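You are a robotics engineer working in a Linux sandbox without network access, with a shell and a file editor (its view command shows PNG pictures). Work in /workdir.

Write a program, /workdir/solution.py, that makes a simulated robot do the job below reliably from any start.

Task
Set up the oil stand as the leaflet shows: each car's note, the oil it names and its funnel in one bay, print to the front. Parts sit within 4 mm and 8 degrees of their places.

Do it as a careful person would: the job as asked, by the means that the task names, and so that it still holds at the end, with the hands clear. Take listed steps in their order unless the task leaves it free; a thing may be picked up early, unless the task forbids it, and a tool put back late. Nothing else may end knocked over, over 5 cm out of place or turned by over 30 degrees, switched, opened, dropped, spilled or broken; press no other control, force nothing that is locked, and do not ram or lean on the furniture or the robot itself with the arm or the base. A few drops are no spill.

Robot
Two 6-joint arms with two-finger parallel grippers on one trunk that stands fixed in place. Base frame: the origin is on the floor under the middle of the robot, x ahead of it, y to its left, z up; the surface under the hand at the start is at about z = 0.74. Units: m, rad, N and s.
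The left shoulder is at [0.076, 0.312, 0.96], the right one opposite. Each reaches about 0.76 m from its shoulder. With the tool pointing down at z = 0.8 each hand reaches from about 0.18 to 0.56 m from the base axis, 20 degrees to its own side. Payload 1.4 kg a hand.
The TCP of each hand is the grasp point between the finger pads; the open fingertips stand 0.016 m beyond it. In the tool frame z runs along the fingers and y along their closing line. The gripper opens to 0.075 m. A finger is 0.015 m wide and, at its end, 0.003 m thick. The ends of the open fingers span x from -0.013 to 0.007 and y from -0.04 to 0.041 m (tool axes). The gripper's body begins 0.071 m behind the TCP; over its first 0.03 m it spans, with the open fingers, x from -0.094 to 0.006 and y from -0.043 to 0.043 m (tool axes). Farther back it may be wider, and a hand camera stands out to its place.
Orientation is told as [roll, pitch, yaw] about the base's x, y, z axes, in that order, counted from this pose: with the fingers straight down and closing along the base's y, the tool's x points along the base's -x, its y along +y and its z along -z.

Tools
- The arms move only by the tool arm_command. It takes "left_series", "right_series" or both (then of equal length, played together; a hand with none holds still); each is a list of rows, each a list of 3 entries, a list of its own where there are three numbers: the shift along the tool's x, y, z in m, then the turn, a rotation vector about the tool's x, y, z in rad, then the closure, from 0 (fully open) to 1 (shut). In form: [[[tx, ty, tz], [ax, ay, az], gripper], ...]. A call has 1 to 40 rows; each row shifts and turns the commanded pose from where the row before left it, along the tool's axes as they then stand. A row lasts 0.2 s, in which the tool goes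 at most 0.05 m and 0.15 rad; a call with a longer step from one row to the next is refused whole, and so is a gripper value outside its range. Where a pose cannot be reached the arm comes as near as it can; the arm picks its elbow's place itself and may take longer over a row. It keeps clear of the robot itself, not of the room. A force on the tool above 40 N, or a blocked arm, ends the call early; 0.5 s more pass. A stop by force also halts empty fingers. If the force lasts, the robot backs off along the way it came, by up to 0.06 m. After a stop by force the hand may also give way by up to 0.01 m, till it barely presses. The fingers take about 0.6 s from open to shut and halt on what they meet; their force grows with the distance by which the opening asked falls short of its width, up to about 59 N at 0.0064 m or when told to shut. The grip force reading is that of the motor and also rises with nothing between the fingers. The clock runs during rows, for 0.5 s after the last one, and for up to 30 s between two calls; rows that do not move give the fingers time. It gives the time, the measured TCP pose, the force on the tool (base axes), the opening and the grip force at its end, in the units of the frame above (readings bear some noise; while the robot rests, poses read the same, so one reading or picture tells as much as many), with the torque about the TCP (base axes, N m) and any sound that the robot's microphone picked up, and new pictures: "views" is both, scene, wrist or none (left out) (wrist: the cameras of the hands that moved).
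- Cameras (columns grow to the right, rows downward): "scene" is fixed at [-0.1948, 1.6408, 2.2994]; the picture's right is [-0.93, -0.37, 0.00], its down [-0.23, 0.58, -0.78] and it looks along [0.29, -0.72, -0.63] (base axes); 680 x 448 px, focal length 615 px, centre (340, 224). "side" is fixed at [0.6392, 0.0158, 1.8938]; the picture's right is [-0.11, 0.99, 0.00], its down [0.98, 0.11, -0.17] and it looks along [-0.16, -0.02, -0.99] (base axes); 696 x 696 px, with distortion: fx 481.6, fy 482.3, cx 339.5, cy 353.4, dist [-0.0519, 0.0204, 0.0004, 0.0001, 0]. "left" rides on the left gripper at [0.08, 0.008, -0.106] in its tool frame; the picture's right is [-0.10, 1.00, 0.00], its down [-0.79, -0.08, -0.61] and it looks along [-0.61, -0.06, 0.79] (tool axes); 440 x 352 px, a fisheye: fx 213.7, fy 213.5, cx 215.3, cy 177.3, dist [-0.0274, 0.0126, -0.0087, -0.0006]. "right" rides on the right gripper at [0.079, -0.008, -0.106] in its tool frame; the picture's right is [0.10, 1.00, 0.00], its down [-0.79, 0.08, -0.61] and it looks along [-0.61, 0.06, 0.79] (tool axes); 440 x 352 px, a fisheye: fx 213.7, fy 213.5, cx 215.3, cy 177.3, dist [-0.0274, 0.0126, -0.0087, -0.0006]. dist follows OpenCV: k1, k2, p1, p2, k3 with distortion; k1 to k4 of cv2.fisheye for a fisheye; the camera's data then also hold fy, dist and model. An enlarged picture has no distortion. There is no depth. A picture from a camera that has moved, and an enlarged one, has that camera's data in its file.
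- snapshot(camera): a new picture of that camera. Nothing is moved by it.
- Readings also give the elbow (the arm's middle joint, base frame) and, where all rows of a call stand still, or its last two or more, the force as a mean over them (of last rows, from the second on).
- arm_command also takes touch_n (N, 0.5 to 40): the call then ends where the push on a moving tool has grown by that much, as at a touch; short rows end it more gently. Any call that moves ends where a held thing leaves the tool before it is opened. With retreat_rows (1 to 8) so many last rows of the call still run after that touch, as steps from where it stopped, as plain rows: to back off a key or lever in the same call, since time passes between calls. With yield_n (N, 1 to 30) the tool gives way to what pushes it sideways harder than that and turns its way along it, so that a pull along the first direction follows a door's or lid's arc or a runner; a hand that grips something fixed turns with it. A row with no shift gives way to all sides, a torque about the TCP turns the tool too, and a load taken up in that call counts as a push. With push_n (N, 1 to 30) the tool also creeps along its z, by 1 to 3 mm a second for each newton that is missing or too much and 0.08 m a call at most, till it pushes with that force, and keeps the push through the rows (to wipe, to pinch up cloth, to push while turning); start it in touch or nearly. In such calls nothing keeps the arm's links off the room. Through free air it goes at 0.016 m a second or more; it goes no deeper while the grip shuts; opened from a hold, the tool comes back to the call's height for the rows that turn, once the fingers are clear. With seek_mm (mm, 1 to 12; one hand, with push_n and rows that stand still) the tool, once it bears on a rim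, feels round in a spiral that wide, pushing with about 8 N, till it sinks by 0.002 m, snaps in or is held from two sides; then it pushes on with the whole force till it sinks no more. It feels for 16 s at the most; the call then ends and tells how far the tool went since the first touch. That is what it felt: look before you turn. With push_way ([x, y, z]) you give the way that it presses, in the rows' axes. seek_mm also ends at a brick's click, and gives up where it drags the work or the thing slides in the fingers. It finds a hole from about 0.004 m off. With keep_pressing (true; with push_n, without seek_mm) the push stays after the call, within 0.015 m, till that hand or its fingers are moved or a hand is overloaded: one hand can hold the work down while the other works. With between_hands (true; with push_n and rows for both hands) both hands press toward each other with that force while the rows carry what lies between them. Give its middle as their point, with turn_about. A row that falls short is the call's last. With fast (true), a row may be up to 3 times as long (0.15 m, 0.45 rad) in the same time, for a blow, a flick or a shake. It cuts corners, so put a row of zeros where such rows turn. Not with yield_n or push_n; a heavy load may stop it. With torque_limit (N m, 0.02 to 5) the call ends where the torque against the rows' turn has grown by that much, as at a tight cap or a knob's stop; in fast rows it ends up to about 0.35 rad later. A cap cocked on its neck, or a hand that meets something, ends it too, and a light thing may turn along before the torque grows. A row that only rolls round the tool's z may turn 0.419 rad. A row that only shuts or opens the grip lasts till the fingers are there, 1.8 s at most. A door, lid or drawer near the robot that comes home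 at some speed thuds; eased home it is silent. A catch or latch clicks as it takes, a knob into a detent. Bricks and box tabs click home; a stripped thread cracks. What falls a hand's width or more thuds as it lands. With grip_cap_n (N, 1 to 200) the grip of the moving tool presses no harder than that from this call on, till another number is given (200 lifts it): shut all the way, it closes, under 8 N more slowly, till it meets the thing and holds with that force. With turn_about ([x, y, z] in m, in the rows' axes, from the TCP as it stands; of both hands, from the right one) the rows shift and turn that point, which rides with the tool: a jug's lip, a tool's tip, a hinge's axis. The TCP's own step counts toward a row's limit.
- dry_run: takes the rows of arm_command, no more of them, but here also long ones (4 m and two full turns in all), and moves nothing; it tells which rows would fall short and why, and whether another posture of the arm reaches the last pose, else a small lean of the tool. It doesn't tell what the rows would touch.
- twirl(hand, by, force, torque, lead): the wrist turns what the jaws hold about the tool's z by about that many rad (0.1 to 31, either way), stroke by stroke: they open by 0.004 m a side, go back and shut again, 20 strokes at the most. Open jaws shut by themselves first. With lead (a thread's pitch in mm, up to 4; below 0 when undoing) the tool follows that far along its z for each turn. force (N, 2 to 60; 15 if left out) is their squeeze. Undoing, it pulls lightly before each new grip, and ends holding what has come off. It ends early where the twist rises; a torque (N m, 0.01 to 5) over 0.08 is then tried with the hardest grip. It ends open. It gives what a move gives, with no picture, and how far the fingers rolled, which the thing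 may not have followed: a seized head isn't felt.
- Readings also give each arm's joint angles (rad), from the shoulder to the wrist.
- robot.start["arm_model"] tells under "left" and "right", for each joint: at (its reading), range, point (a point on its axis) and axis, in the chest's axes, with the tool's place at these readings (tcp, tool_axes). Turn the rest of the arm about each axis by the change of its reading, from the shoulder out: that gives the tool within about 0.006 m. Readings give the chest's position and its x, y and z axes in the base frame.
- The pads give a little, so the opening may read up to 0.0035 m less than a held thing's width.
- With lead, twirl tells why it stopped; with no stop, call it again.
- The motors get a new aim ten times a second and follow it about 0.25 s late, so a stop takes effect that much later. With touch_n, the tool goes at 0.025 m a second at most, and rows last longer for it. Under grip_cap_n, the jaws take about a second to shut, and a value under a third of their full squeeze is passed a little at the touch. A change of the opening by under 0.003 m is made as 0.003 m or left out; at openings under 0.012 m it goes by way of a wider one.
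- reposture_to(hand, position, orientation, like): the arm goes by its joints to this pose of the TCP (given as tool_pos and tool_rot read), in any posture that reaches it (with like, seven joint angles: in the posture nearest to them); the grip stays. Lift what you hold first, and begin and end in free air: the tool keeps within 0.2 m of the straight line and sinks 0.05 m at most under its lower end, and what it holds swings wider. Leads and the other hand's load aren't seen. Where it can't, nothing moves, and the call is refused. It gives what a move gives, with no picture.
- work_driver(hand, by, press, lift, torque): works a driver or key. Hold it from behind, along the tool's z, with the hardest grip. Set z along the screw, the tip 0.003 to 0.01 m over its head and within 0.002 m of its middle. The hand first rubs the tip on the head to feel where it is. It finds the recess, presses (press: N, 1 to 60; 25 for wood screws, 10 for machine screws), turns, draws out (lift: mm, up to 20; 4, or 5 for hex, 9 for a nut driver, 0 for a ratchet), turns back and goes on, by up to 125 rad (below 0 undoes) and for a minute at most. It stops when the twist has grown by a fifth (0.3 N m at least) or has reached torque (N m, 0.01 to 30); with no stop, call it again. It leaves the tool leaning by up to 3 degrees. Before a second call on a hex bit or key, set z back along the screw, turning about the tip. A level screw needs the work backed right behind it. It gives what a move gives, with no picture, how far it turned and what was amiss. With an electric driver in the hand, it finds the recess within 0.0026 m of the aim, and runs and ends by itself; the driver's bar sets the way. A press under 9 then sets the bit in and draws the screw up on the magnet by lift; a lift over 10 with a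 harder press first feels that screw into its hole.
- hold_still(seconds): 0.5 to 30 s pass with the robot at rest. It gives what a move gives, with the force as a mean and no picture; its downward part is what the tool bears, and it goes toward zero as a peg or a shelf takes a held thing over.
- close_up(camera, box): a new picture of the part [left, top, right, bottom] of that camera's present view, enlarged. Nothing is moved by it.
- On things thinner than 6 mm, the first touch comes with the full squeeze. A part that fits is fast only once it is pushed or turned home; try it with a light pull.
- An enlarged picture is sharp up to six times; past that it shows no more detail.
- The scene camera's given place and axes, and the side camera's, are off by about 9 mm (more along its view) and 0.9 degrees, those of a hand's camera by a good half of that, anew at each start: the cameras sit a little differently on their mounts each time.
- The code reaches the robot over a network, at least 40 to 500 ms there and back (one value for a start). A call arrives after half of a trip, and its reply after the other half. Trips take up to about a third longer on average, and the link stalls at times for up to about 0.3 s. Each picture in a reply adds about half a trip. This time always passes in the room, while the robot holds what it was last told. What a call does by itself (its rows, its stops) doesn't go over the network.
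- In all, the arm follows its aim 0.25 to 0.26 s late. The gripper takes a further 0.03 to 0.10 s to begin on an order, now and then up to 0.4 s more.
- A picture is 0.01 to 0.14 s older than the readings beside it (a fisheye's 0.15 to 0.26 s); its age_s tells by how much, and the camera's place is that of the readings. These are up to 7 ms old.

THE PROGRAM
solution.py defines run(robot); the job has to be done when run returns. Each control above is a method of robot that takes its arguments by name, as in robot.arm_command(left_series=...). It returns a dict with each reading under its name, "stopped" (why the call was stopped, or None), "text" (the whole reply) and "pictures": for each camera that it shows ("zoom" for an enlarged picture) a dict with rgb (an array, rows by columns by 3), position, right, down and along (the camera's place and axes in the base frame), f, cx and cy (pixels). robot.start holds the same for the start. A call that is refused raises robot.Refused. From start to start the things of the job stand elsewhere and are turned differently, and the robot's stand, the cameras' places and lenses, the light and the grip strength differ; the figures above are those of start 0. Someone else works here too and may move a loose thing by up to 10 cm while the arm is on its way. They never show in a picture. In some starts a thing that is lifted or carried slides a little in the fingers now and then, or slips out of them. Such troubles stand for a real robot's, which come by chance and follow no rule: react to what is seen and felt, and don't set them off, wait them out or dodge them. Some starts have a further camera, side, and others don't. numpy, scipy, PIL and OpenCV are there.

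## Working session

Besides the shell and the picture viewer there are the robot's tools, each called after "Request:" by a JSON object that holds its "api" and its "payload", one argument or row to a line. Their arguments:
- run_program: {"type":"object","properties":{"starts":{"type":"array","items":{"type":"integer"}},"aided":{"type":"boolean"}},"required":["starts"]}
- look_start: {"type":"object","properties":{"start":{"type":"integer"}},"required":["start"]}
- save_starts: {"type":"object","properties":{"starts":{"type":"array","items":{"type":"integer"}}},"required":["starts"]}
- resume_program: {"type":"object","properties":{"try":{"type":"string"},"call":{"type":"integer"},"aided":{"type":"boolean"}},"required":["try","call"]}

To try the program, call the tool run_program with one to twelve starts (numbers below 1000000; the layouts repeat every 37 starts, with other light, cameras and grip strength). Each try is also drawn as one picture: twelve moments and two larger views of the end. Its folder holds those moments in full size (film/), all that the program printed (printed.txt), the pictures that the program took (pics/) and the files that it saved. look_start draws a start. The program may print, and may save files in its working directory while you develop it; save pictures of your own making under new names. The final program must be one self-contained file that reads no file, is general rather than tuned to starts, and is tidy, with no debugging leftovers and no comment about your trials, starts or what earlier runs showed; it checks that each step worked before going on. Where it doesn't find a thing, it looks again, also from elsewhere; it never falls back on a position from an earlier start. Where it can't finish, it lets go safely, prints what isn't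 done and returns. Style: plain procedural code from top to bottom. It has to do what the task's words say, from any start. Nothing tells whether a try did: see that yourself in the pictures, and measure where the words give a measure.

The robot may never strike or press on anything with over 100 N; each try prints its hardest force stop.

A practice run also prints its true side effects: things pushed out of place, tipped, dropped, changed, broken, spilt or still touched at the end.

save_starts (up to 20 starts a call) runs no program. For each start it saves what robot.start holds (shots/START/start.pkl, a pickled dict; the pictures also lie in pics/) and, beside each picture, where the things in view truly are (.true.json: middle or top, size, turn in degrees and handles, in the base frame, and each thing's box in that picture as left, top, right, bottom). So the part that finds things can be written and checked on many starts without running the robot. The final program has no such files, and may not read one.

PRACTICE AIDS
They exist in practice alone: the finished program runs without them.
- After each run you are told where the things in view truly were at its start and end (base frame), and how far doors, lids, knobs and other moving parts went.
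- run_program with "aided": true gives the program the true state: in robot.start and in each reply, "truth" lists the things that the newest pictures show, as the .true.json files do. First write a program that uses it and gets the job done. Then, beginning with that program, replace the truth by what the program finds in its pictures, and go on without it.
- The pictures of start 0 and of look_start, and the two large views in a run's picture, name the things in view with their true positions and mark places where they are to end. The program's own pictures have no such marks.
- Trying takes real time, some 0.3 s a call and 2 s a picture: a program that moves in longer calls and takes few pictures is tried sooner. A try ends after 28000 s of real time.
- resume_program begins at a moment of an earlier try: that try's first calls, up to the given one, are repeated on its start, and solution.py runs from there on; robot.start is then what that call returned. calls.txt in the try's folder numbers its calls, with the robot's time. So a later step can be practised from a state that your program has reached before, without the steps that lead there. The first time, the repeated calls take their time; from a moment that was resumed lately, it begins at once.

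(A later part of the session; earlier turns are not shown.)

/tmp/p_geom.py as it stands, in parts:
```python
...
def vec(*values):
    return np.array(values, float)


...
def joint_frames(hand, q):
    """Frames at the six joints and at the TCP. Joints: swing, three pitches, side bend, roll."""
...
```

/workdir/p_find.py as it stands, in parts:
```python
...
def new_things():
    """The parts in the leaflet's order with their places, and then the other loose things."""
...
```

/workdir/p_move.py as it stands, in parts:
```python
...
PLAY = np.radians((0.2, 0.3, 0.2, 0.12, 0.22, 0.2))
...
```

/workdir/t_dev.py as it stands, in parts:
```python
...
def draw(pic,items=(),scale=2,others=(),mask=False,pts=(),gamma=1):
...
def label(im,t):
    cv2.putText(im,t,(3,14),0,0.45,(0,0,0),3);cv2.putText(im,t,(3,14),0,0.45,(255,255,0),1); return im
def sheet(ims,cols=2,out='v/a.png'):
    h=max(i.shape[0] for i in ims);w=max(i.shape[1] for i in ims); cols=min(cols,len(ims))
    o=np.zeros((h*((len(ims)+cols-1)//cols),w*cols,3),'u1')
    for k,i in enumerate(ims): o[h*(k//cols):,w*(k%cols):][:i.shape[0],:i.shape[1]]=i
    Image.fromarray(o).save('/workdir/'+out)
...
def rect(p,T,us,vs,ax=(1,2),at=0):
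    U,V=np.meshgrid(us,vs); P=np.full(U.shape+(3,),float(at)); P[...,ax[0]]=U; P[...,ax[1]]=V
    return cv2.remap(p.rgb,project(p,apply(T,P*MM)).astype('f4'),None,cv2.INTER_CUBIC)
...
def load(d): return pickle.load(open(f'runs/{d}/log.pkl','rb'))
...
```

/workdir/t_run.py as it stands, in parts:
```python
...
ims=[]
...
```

```bash
cd /workdir; grep -v "^ *File\|^    \|Traceback" runs/022_start17/printed.txt | sed -n '9,44p' | cut -c1-190; echo; grep -v "^ *File\|^    \|Traceback" runs/022_start2/printed.txt | sed -n '9,80p' | cut -c1-190
```

```text
 27    80 find      funnel rail   m 0.84/0.84/1720 at [-195.1    7.7    6.1] r [  -0.     0.  -178.7] true [-195.5    7.     6. ] yaw -89 tilt 0
 27    80 find      drip tray     m 0.53/0.53/2268 at [-122.6   -2.7    8.9] r [-0.  -0.   2.5] true [-122.5   -3.     9. ] yaw -87 tilt 0
PLAN call 27 drip tray set cost 0.5 left yaw -90 lean 5 y -11 to [49.5  0.  10.4  0.   0.   0. ]
 31   115 pre-grasp drip tray     m 0.87/0.87/143 at [-122.7   -2.7    8.9] r [-0.  -0.   2.5] true [-122.5   -3.     9. ] yaw -87 tilt 0
 35   123 gripped   drip tray     miss [ 1.1 -0.7 -0.5] [ 0.3 -0.2  0.1] w 2.5 F [ 0.6 -0.1  1.1] g 36
 37   126 in hand   drip tray     m 0.55/0.68/98 at [-125.1   -2.4   26.2] r [1.7 1.7 3. ] d [-0.5  0.1  0.4  1.3  1.5 -0.7] stand 0.79 true [-125.5   -2.    27. ] yaw -87 tilt 1
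 39   133 in hand   drip tray     m 0.61/0.73/99 at [48.1  0.5 46.2] r [0.3 0.8 0.2] d [-0.3  0.4 -0.4  0.9  0.3 -0.3] stand 0.73 true [47.5  1.  46. ] yaw -91 tilt 2
 43   143 hover     drip tray     miss [-0.4 -0.4  0.3] [-0.1 -0.2 -0.1] w 2.5 F [ 0.5 -0.4 -1.3] g 36
 44   144 in hand   drip tray     m 0.59/0.70/99 at [52.3 -5.2 41.8] r [-3.  -6.1 -0.3] d [-1.4 -0.1 -0.5  0.1 -0.4  0.1] stand 0.68 true [52.5 -3.  41. ] yaw -91 tilt 9
 46   149 hover     drip tray     miss [-0.5 -0.7 -0.3] [0.  0.1 0. ] w 2.5 F [-1.9  1.  -1.3] g 36
 47   150 down 0    drip tray     miss [0.  0.8 3.3] [0.  0.1 0.2] w 2.5 F [-0.4  0.6  1.4] g 36
 50   163 down 4    drip tray     miss [1.7 1.6 0.3] [ 0.7 -0.2  0.2] w 2.5 F [ 1.1 -1.6 -0.6] g 36
 51   164 bottom    drip tray     miss [1.6 1.3 0.5] [ 0.4 -0.4  0.1] w 2.5 F [ 0.3 -0.9  0.3] g 36
 52   167 drawn     drip tray     miss [3.2 0.9 2.2] [-0.8 -2.1 -0.2] w 2.5 F [ 1.5 -2.8  0.1] g 36
 53   171 level     drip tray     miss [1.7 1.5 4.5] [-1.  -2.2 -0.2] w 2.6 F [-1.1 -1.6  1.4] g 36
 57   177 find      drip tray     m 0.95/0.95/132 at [51.1  2.8 19.3] r [-0.5 -1.5 -0. ] true [51.5  1.  19. ] yaw -90 tilt 0
 60   192 find      drip tray     m 0.74/0.74/331 at [51.5  1.6 18.3] r [-0.3 -3.4  0. ] true [51.5  1.  19. ] yaw -90 tilt 0
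PLAN call 60 funnel rail set cost 0.3 left yaw -90 lean 30 y -1 to [ 49.5   0.  108.4   0.    0.    0. ]
 64   212 pre-grasp funnel rail   m 0.92/0.92/146 at [-194.2    6.7    6.1] r [0. 0. 1.] true [-195.5    7.     6. ] yaw -89 tilt 0
 67   218 gripped   funnel rail   miss [ 0.8  0.3 -0.1] [-0.1 -0.2  0.2] w 39.3 F [-0.7  0.7 -0.1] g 46
 69   221 in hand   funnel rail   m 0.90/0.92/105 at [-195.4    7.6   26.5] r [0.6 0.2 0.8] d [-1.3 -0.3  1.2  0.2  0.1  0.1] stand 0.72 true [-196.5    8.    27. ] yaw -89 tilt 1
 71   228 in hand   funnel rail   m 0.88/0.89/105 at [ 47.6   0.1 149.7] r [0.9 0.4 0.3] d [-0.   0.2  0.1  0.2 -0.1 -0.3] stand 0.61 true [ 47.5  -1.  149. ] yaw -90 tilt 1
 75   237 hover     funnel rail   miss [ 1.8 -0.2  2.7] [-0.1 -0.1 -0.2] w 39.3 F [-0.6 -0.1 -0.9] g 45
 76   238 in hand   funnel rail   m 0.86/0.88/105 at [ 51.4   0.9 141.7] r [ 0.2  0.1 -0. ] d [ 0.   0.  -0.1  0.3  0.  -0.2] stand 0.64 true [ 51.5   1.  141. ] yaw -90 tilt 0
 77   241 hover     funnel rail   miss [-0.3  0.2 -0.2] [ 0.  -0.1 -0. ] w 39.3 F [ 0.4 -1.2 -0.1] g 46
 78   242 down 0    funnel rail   miss [ 0.1  0.2 10.4] [ 0.  -0.1 -0. ] w 39.3 F [ 0.  -0.5 -1. ] g 45
 79   244 bottom    funnel rail   miss [-0.2  0.4 -0.1] [ 0.  -0.1 -0. ] w 39.3 F [1.4 0.1 1. ] g 46
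 83   250 find      funnel rail   m 0.94/0.94/140 at [ 49.4   0.6 114.1] r [-0.1  0.9  0.1] true [ 49.5  -0.  114. ] yaw -90 tilt 0
 86   264 find      funnel rail   m 0.85/0.85/323 at [ 49.5   0.6 114.1] r [ 0.1 -1.7  0.1] true [ 49.5  -0.  114. ] yaw -90 tilt 0
PLAN call 86 orange funnel set cost 2.2 right yaw 100 lean 85 y 12 to [ 49.5  78.   33.    0.    0.  -60. ]
 89   280 pre-grasp orange funnel m 0.45/0.83/78 at [   8.6 -236.1   31.2] r [  19.5 -107.6  127.8] true [   9.5 -232.    20. ] yaw 33 tilt 81
 95   294 gripped   orange funnel miss [-2.2 -0.2 -3. ] [0.1 0.4 0. ] w 52.4 F [ 0.4 -0.1 -0.1] g 15
 97   297 in hand   orange funnel m 0.32/0.89/59 at [   7.8 -237.5   52.1] r [  18.6 -107.7  126.7] d [-1.9  0.  -0.3 -0.1  0.6  1.2] stand 0.00 true [  10.5 -232.    44. ] yaw 28 tilt 81
100   312 in hand   orange funnel m 0.54/0.89/60 at [ 44.8  79.1 215. ] r [ -1.    1.9 -60. ] d [-1.7  0.3 -0.  -0.1  1.2  1.2] stand 0.00 true [ 41.5  75.  210. ] yaw -151 tilt 1
101   315 hover     orange funnel miss [ 0.4 -0.1  1. ] [ 0.1 -0.2  0. ] w 52.4 F [ 0.1 -0.1  1.2] g 14
102   316 in hand   orange funnel m 0.54/0.89/60 at [ 45.9  78.1 200.1] r [  0.2  -0.2 -60. ] d [-0.2  0.1  0.1  0.  -0.1 -0.1] stand 0.00 true [ 44.5  74.  196. ] yaw -151 tilt 1

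 27    77 find      funnel rail   m 0.79/0.79/1792 at [-222.   -58.4    6.2] r [ 0.  -0.  -2.4] true [-222.5  -59.     6. ] yaw -92 tilt 0
 27    77 find      drip tray     m 0.54/0.54/2153 at [-135.6  108.8    9. ] r [ 0.   0.  10.1] true [-135.5  108.     9. ] yaw -80 tilt 0
PLAN call 27 drip tray set cost 1.7 left yaw -90 lean 15 y 39 to [49.5  0.  11.7  0.  -3.   0. ]
 31   108 pre-grasp drip tray     m 0.80/0.83/124 at [-135.4  109.2    9. ] r [ 0.   0.  10.2] true [-135.5  108.     9. ] yaw -80 tilt 0
 34   112 gripped   drip tray     miss [-1.8 -0.5 -0.9] [-0.1  0.1  0.2] w 2.5 F [-0.2 -0.1  1.1] g 50
 36   115 in hand   drip tray     m 0.55/0.79/95 at [-138.1  112.7   25.9] r [ 3.6  1.3 10.4] d [ 1.1 -0.  -1.2  0.2  2.9 -0.8] stand 0.78 true [-138.5  110.    28. ] yaw -80 tilt 1
 38   122 in hand   drip tray     m 0.53/0.68/67 at [46.4  1.8 43.8] r [ 0.6 -2.   0.2] d [ 0.8  0.4 -0.6  1.  -0.1 -0.3] stand 0.70 true [45.5  0.  46. ] yaw -91 tilt 4
 42   131 hover     drip tray     miss [0.1 0.6 1.5] [ 0.  -0.1  0. ] w 2.5 F [-0.4 -0.5 -0.2] g 51
 43   132 in hand   drip tray     m 0.57/0.73/61 at [51.2 -3.5 45.3] r [-4.4 -9.  -0.4] d [-1.5 -0.6 -0.   0.1 -2.1  0.2] stand 0.66 true [50.5 -3.  46. ] yaw -91 tilt 11
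 44   134 hover     drip tray     miss [ 0.1 -0.7  0.6] [ 0.   0.  -0.2] w 2.5 F [-0.4  0.1 -1.1] g 51
 45   135 down 0    drip tray     miss [ 0.8  0.3 -0.2] [ 0.   0.  -0.1] w 2.5 F [-0.3  0.6  1.3] g 51
 46   136 bottom    drip tray     miss [ 0.1 -0.6  0.2] [-0.  -0.  -0.1] w 2.5 F [-0.8 -0.1  1.2] g 51
 47   138 drawn     drip tray     miss [0.6 1.9 0.8] [-0.9 -1.4 -0.3] w 2.5 F [ 1.3 -1.1 -1.2] g 51
 48   142 level     drip tray     miss [-0.   3.9  1.2] [-0.9 -1.3  0.1] w 2.5 F [-0.7  0.7 -1.5] g 51
 52   146 find      drip tray     m 0.77/0.79/94 at [51.1  0.3 19.3] r [-0.6 -3.5 -0.1] true [50.5  1.  19. ] yaw -90 tilt 0
 56   165 find      drip tray     m 0.77/0.77/304 at [51.1  0.8 18.7] r [ 0.1 -1.5  0. ] true [50.5  1.  19. ] yaw -90 tilt 0
PLAN call 56 funnel rail set cost 0.6 left yaw -90 lean 40 y 19 to [ 49.5   0.  108.4   0.    0.    0. ]
 60   186 pre-grasp funnel rail   m 0.91/0.91/129 at [-222.2  -59.1    6.3] r [ 0.   0.  -2.5] true [-222.5  -59.     6. ] yaw -92 tilt 0
 63   191 gripped   funnel rail   miss [-0.7 -1.1  0.4] [-0.1  0.   0. ] w 39.2 F [ 0.9  1.1 -0.2] g 51
 65   193 in hand   funnel rail   m 0.83/0.92/108 at [-227.2  -53.9   22.8] r [ 1.1  1.  -2. ] d [-0.4 -0.  -0.4 -0.2 -0.1 -0.3] stand 0.62 true [-227.5  -54.    22. ] yaw -92 tilt 1
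 67   201 in hand   funnel rail   m 0.77/0.87/108 at [ 50.9   0.7 152.3] r [ 0.6 -0.2  0.1] d [-0.1 -0.   0.1 -0.  -0.1 -0. ] stand 0.00 true [ 50.5  -1.  151. ] yaw -90 tilt 1
 71   209 hover     funnel rail   miss [ 0.3 -0.5  1.3] [-0.1  0.1 -0.2] w 39.2 F [ 1.9 -0.2 -0.7] g 51
 72   210 in hand   funnel rail   m 0.78/0.90/108 at [ 49.6  -0.5 140.8] r [-0.1  0.1 -0.2] d [-0.  0. -0. -0.  0.  0.] stand 0.00 true [ 50.5   0.  140. ] yaw -90 tilt 0
 73   212 hover     funnel rail   miss [ 0.3 -0.6 -0.2] [-0.3 -0.1  0. ] w 39.2 F [ 0.  -0.1 -1.4] g 51
 74   214 down 0    funnel rail   miss [0.  0.6 7.2] [ 0.1 -0.1  0. ] w 39.2 F [ 3.6 -0.4 -1. ] g 52
 75   215 bottom    funnel rail   miss [-0.7 -0.6 -0.1] [-0.1 -0.2 -0. ] w 39.2 F [ 0.7 -0.6  1.6] g 51
 79   220 find      funnel rail   m 0.96/0.96/119 at [ 49.9   1.2 114.4] r [-0.   0.2  0.1] true [ 49.5   0.  114. ] yaw -90 tilt 0
 82   233 find      funnel rail   m 0.81/0.81/301 at [ 50.5  -0.3 114.2] r [ 0.2 -0.2  0.4] true [ 49.5   0.  114. ] yaw -90 tilt 0
PLAN call 82 blue bottle stop cost 3.8 left yaw -10 lean 48 y -1 to [-190.  -15.    0.    0.    0.  -60.]
 86   257 pre-grasp blue bottle   m 0.56/0.64/76 at [123.8   7.6  72.9] r [  0.   -0.  -11.3] true [123.5  10.   73. ] yaw -99 tilt 0
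 91   266 gripped   blue bottle   miss [0.9 0.3 0.2] [-0.4 -0.1  0. ] w 29.1 F [-1.2 -0.6  0.6] g 47
 93   268 in hand   blue bottle   m 0.09/0.38/32 at [109.2  14.3  74.9] r [  2.1   5.2 -11.4] d [ 0.2  0.1  0.5 -0.4  2.8  0.3] stand 0.00 true [111.5  15.   74. ] yaw -99 tilt 3
 95   278 in hand   blue bottle   m 0.34/0.64/127 at [-190.4   -7.6   92.2] r [  2.9   1.7 -58.7] d [-1.9 -0.9  0.5 -1.4  1.7  0.6] stand 0.77 true [-190.5   -6.    91. ] yaw -147 tilt 2
 97   282 hover     blue bottle   miss [0.1 0.5 1. ] [-0.  -0.1 -0.1] w 29.1 F [-0.5  0.  -2.1] g 46
 98   282 in hand   blue bottle   m 0.38/0.64/127 at [-188.7  -13.4   82.8] r [  2.3   0.2 -59.3] d [-1.8 -0.8  0.6 -1.5  1.7  0.5] stand 0.77 true [-189.5  -12.    82. ] yaw -148 tilt 1
 99   284 hover     blue bottle   miss [-0.3 -0.1 -1. ] [-0.  -0.1  0.1] w 29.1 F [ 0.7 -0.3 -1.7] g 46
100   286 bottom    blue bottle   miss [ 2.8 -0.5  1.4] [-0.6 -0.5 -0. ] w 29.1 F [-0.6  0.8 -1.8] g 46
104   290 find      blue bottle   m 0.52/0.59/140 at [-186.6  -18.4   74.4] r [ -0.3  -0.7 -59.7] true [-187.5  -17.    73. ] yaw -149 tilt 0
107   302 find      blue bottle   m 0.56/0.56/275 at [-186.8  -17.8   74.4] r [ -0.2  -0.7 -59.5] true [-187.5  -17.    73. ] yaw -149 tilt 0
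PLAN call 107 orange funnel set cost 2.3 right yaw 100 lean 85 y 12 to [ 49.5  78.   33.    0.    0.  -60. ]
110   319 pre-grasp orange funnel m 0.46/0.85/76 at [  12.9 -238.7   31.4] r [  16.5 -109.2  129.6] true [   9.5 -232.    20. ] yaw 33 tilt 81
113   325 gripped   orange funnel miss [-1.  -0.6 -2. ] [-0.   0.4  0.2] w 52.4 F [-1.3 -0.4  0. ] g 11
115   327 in hand   orange funnel m 0.32/0.88/53 at [  14.  -238.    52.3] r [  15.9 -110.   128.6] d [-0.3 -0.2 -0.2  0.   0.8  0.5] stand 0.00 true [  11.5 -232.    43. ] yaw 31 tilt 81
118   342 in hand   orange funnel m 0.49/0.85/53 at [ 45.5  77.5 214.2] r [ -1.1   1.1 -60.1] d [ 0.1  0.2 -0.1 -0.1  0.9  0.5] stand 0.00 true [ 42.5  72.  211. ] yaw -152 tilt 1
121   349 hover     orange funnel miss [-0.7 -0.5  1.4] [-0.  -0.3 -0.2] w 52.4 F [ 0.1 -0.1 -0.1] g 11
122   350 in hand   orange funnel m 0.48/0.85/53 at [ 45.2  76.8 201.5] r [  0.2  -0.3 -60.2] d [-0.1  0.   0.  -0.  -0.1 -0. ] stand 0.00 true [ 44.5  73.  199. ] yaw -152 tilt 1
126   359 hover     orange funnel miss [ 0.6 -0.2 -0.9] [-0.3 -0.1  0. ] w 52.4 F [ 0.3 -0.6 -0.3] g 11
127   360 down 0    orange funnel miss [-0.3 -0.5 79.7] [-0.  0.  0.] w 52.4 F [ 0.3 -0.1  0.2] g 11
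128   363 bottom    orange funnel miss [-0.6  0.6  3. ] [ 0.4 -0.5  0.1] w 52.4 F [0.  0.7 0.3] g 11
132   368 find      orange funnel m 0.50/0.73/60 at [ 44.7  78.1 106.9] r [  1.3  -1.4 -59.7] true [ 45.5  75.  105. ] yaw -152 tilt 2
134   375 find      orange funnel m 0.58/0.75/135 at [ 44.5  77.5 106.4] r [  1.2  -1.3 -56.4] true [ 45.5  75.  105. ] yaw -152 tilt 2
PLAN call 134 orange funnel twist cost 0.2 left yaw -0 lean 30 y 0 to [51.9 78.5 35.1  0.4 -1.6 -0. ]
138   391 pre-grasp orange funnel m 0.55/0.85/47 at [ 44.1  73.9 103.9] r [  2.   -0.4 -63.6] true [ 45.5  75.  105. ] yaw -152 tilt 2
141   397 gripped   orange funnel miss [-4.7 -2.  11.5] [-1.   0.8  0.3] w 52.4 F [-1.2  0.9  3.4] g 8
146   410 find      orange funnel m 0.84/0.87/87 at [ 52.   69.8 104.4] r [2.7 0.9 0.7] true [ 50.5  74.  104. ] yaw -70 tilt 2
149   420 find      orange funnel m 0.70/0.78/172 at [ 49.8  70.  106.7] r [2.6 0.5 0.5] true [ 50.5  74.  104. ] yaw -70 tilt 2
PLAN call 149 orange funnel twist cost 0.1 left yaw -30 lean 30 y -2 to [48.5 81.2 35.3  2.6  0.5  0. ]
153   432 pre-grasp orange funnel m 0.79/0.83/85 at [ 52.5  69.3 103.6] r [ 3.   0.6 18. ] true [ 50.5  74.  104. ] yaw -70 tilt 2
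157   439 gripped   orange funnel miss [ 0.4  1.5 -2.1] [ 0.4  0.  -0.2] w 53.2 F [-0.4  0.   0.2] g 9
162   447 find      orange funnel m 0.75/0.87/83 at [ 53.6  67.6 104.6] r [4.4 2.2 2.2] true [ 49.5  74.  104. ] yaw -83 tilt 4
165   459 find      orange funnel m 0.74/0.78/173 at [ 51.3  69.3 107.1] r [ 3.9  2.1 -3.8] true [ 49.5  74.  104. ] yaw -83 tilt 4
PLAN call 165 orange funnel twist cost 0.2 left yaw -30 lean 30 y -2 to [46.8 83.7 35.4  4.   2.   0. ]
169   472 pre-grasp orange funnel m 0.73/0.81/82 at [ 53.4  67.2 104.6] r [4.6 2.1 3.4] true [ 49.5  74.  104. ] yaw -83 tilt 4
173   478 gripped   orange funnel miss [ 2.1 -0.8 -1.7] [-0.1 -0.1 -0.3] w 60.5 F [-1.7  0.4  0.7] g 8
   STOP call 174 stopped in row 3 (left hand): the held thing left the tool; the commanded pose is now the measured one
<run_path>.Setback: the left arm ended early: stopped in row 3 (left hand): the held thing left the tool; the commanded pose is now the measured one
.
```

```bash
cd /workdir && cat > t4.py <<'EOF'
M=pickle.load(open('runs/022_start2/moves.pkl','rb'))
for c,h,aims,q0,q,held,sag in M:
    if 86<=c<=105 or 60<=c<=66:
        F=joint_frames(h,q); tcp=F[-1][:3,3]; ax=[F[0][:3,2],F[1][:3,1],F[2][:3,1],F[3][:3,1],F[4][:3,0],F[5][:3,2]]
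        lev=[np.cross(a,tcp-f[:3,3])[2] for a,f in zip(ax,F)]
        print(c,h[0],held,len(aims),'q',np.degrees(q).round(1),'aim-q',np.degrees(aims[-1]-q).round(2),'lever',np.round(lev,2)[1:])
L=load('022_start2'); ims=[]
f=new_things()
for tag,name,T,T0,pic,poses,tr in L:
    if name=='orange funnel' and pic.n in (122,132,138,146,153,162): ims.append(label(draw(pic,[(f[name].form,T,(0,255,0))],scale=2)[60:560,160:760].copy(),f'{pic.n} {tag} {tr}'))
sheet(ims,3)
EOF
./mk t4.py
```

```text
60 l None 1 q [-46.7  21.3 133.   -3.8 -29.4 -39. ] aim-q [ 0.02  0.15  0.27 -0.21 -0.32 -0.41] lever [-0.34 -0.24 -0.08 -0.05  0.  ]
61 l None 5 q [-48.6  26.5 131.3  -7.9 -28.7 -37.5] aim-q [-0.23  0.24 -0.17 -0.42  0.36  0.29] lever [-0.35 -0.23 -0.09 -0.05  0.  ]
62 l None 4 q [-50.2  30.8 129.4 -11.1 -28.  -35.9] aim-q [-0.23  0.28 -0.15 -0.43  0.63  0.32] lever [-0.36 -0.23 -0.09 -0.05  0.  ]
63 l None 1 q [-50.4  30.8 129.4 -11.3 -27.6 -35.6] aim-q [ 0.    0.27 -0.15 -0.25  0.22 -0.03] lever [-0.36 -0.23 -0.09 -0.05  0.  ]
64 l funnel rail 4 q [-50.1  27.  129.3  -6.1 -27.6 -35.7] aim-q [ 0.05 -0.75 -0.63 -0.43  0.07 -0.28] lever [-0.36 -0.24 -0.08 -0.05  0.  ]
65 l funnel rail 1 q [-50.1  26.9 129.3  -6.  -27.6 -35.7] aim-q [ 0.05 -0.63 -0.64 -0.48  0.06 -0.28] lever [-0.36 -0.24 -0.09 -0.05  0.  ]
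66 l funnel rail 30 q [-21.9  59.9  34.9  68.9 -37.8 -63.9] aim-q [ 0.2  -0.75  0.98 -1.24 -0.82 -0.09] lever [-0.52 -0.3  -0.05 -0.07  0.  ]
86 l None 1 q [-29.5  40.8  75.2  17.5   6.1   6.4] aim-q [ 0.1   0.21  0.03 -0.44 -0.28 -0.09] lever [-0.56 -0.39 -0.14  0.01  0.  ]
87 l None 5 q [-28.5  46.3  69.9  17.    3.6   4.2] aim-q [ 0.3   0.48 -0.44  0.06 -0.33 -0.44] lever [-0.58 -0.39 -0.14  0.    0.  ]
88 l None 6 q [-28.5  46.4  69.7  17.3   3.4   3.9] aim-q [ 0.17  0.48 -0.42 -0.13 -0.09 -0.18] lever [-0.58 -0.39 -0.14  0.    0.  ]
89 l None 6 q [-28.7  46.5  69.6  17.1   3.7   3.9] aim-q [ 0.26  0.41 -0.41 -0.   -0.21 -0.01] lever [-0.58 -0.39 -0.14  0.01  0.  ]
90 l None 4 q [-28.4  51.1  64.4  17.7   3.4   4. ] aim-q [ 0.22  0.46 -0.56  0.08 -0.11  0.29] lever [-0.6  -0.39 -0.15  0.    0.  ]
91 l None 1 q [-28.3  51.1  64.4  17.5   3.2   4.1] aim-q [ 0.1   0.46 -0.56  0.32  0.07  0.18] lever [-0.6  -0.39 -0.15  0.    0.  ]
92 l blue bottle 4 q [-28.5  51.   62.3  22.7   3.3   4. ] aim-q [-0.12 -1.1  -1.6  -0.66  0.49 -0.13] lever [-0.59 -0.38 -0.14  0.    0.  ]
93 l blue bottle 1 q [-28.5  51.   62.3  22.7   3.3   4. ] aim-q [-0.13 -1.1  -1.59 -0.66  0.5  -0.12] lever [-0.59 -0.38 -0.14  0.    0.  ]
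94 l blue bottle 35 q [-46.4   2.6 130.8   3.1 -18.8 -17.1] aim-q [-0.16 -1.04 -0.22 -2.37 -0.32 -0.18] lever [-0.36 -0.35 -0.13 -0.03  0.  ]
95 l blue bottle 1 q [-46.4   2.6 130.8   3.1 -18.8 -17.1] aim-q [-0.16 -1.03 -0.22 -2.38 -0.31 -0.17] lever [-0.36 -0.35 -0.13 -0.03  0.  ]
96 l blue bottle 6 q [-46.8   4.1 132.8  -1.3 -18.6 -17.1] aim-q [ 0.01 -0.27 -0.4  -2.47 -0.4   0.17] lever [-0.36 -0.35 -0.13 -0.03  0.  ]
97 l blue bottle 6 q [-46.6   4.  132.8  -1.7 -19.3 -17.3] aim-q [-0.1  -0.08 -0.4  -2.49 -0.15  0.34] lever [-0.37 -0.35 -0.14 -0.03  0.  ]
98 l blue bottle 1 q [-46.6   4.  132.8  -1.7 -19.3 -17.3] aim-q [-0.11 -0.09 -0.39 -2.48 -0.15  0.35] lever [-0.37 -0.35 -0.14 -0.03  0.  ]
99 l blue bottle 6 q [-45.4   4.2 134.6  -4.7 -21.9 -17.1] aim-q [ 0.05 -0.18 -0.71 -1.91 -0.42  0.15] lever [-0.36 -0.34 -0.14 -0.03  0.  ]
100 l blue bottle 3 q [-44.9   5.4 135.3  -7.1 -22.4 -17.5] aim-q [ 0.07  0.1  -0.47 -1.8  -0.51  0.06] lever [-0.37 -0.34 -0.14 -0.04  0.  ]
101 l blue bottle 2 q [-44.9   5.4 135.1  -6.7 -22.5 -17.7] aim-q [ 0.21 -0.47 -0.64 -2.35 -0.45  0.22] lever [-0.37 -0.34 -0.14 -0.04  0.  ]
102 l None 1 q [-44.8   5.3 135.1  -8.9 -22.7 -17.4] aim-q [ 0.1  -0.42 -0.63 -0.17 -0.28 -0.06] lever [-0.37 -0.35 -0.15 -0.03  0.  ]
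103 l None 7 q [-41.3  -5.8 137.3  -0.5 -25.2 -19.9] aim-q [ 0.11 -0.28  0.1   0.45 -0.38 -0.26] lever [-0.34 -0.37 -0.15 -0.04  0.  ]
104 l None 1 q [-41.3  -5.8 137.3  -0.5 -25.2 -19.9] aim-q [ 0.12 -0.28  0.09  0.47 -0.38 -0.26] lever [-0.34 -0.37 -0.15 -0.04  0.  ]
105 l None 26 q [ 54.3 -12.   99.9  79.9  -0.1   0.1] aim-q [ 0.32  0.09 -0.17  0.06  0.04  0.04] lever [-0.2  -0.25 -0.01 -0.    0.  ]
```

View /workdir/v/a.png

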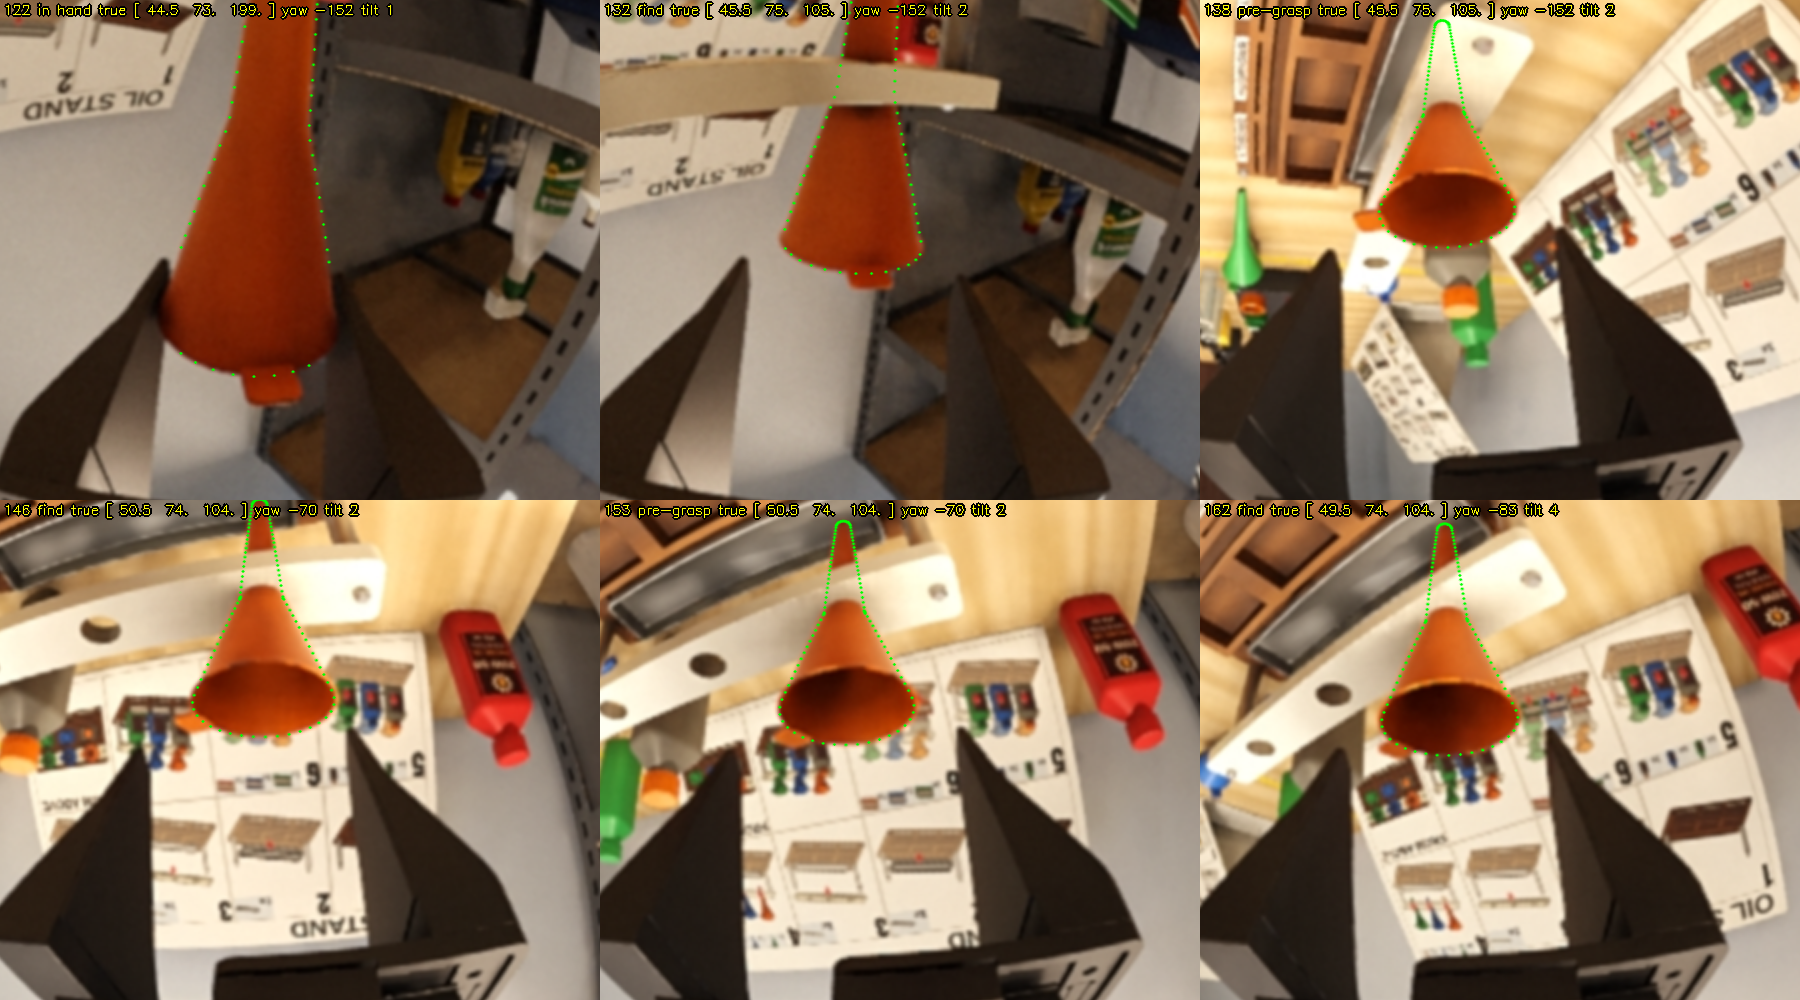

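```bash
cd /workdir && cat > t4.py <<'EOF'
L=load('022_start2'); ims=[]
f=new_things()
for tag,name,T,T0,pic,poses,tr in L:
    if name=='orange funnel' and pic.n in (122,132,138):
        im=rect(pic,T,np.arange(-20,20,.1),np.arange(-50,-10,.1),(0,1),141).copy()
        for x in (-6.5,6.5): cv2.line(im,(int((x+20)*10),0),(int((x+20)*10),400),(0,255,0),1)
        for y in (-38,-27.4): cv2.line(im,(0,int((y+50)*10)),(400,int((y+50)*10)),(0,255,0),1)
        ims.append(label(im,f'{pic.n}'))
for tag,name,T,T0,pic,poses,tr in L:
    if name=='blue bottle' and pic.n in (86,93,95): ims.append(label(draw(pic,[(f[name].form,T,(0,255,0))],scale=1.5,mask=True)[0:480,80:580].copy(),f'{pic.n} {tag} {tr}'))
sheet(ims,3)
for d in ('022_start2','022_start17','021_start17'):
  M=pickle.load(open(f'runs/{d}/moves.pkl','rb')); R={}
  for c,h,aims,q0,q,held,sag in M:
    if held and len(aims)>1:
        F=joint_frames(h,q); tcp=F[-1][:3,3]; ax=[F[0][:3,2],F[1][:3,1],F[2][:3,1],F[3][:3,1],F[4][:3,0],F[5][:3,2]]
        lev=np.array([np.cross(a,tcp-f_[:3,3])[2] for a,f_ in zip(ax,F)])/vec(80,80,80,10,10,10)
        e=aims[-1]-q-PLAY*np.sign(aims[-1]-aims[-2]); R.setdefault(held,[]).append(e@lev/(lev@lev))
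  print(d,{k:np.round(v[:7],1).tolist() for k,v in R.items()})
EOF
./mk t4.py
```

```text
022_start2 {'drip tray': [2.0, 1.5, 1.3, 1.8, 2.1, 1.6, 1.9], 'funnel rail': [0.9, 1.8, 1.3, 1.3, 1.8, 1.9, 1.4], 'blue bottle': [1.6, 2.8, 2.9, 2.8, 2.4, 2.0, 2.5], 'orange funnel': [0.5, 0.3, 0.3, 0.4, 0.2, 0.0, 0.2]}
022_start17 {'drip tray': [1.6, 2.0, 1.9, 1.9, 1.4, 1.2, 1.4], 'funnel rail': [0.6, 1.5, 0.9, 0.7, 1.4, 1.2, 1.1], 'orange funnel': [0.2, 0.3, 0.1, 0.1, 0.3, -0.5, 0.2]}
021_start17 {'drip tray': [1.3, 0.9, 1.2, 1.5, 2.0, 1.4, 0.8], 'funnel rail': [1.0, 1.1, 1.1, 1.3, 1.3, 1.3, 1.6], 'orange funnel': [0.5]}
```

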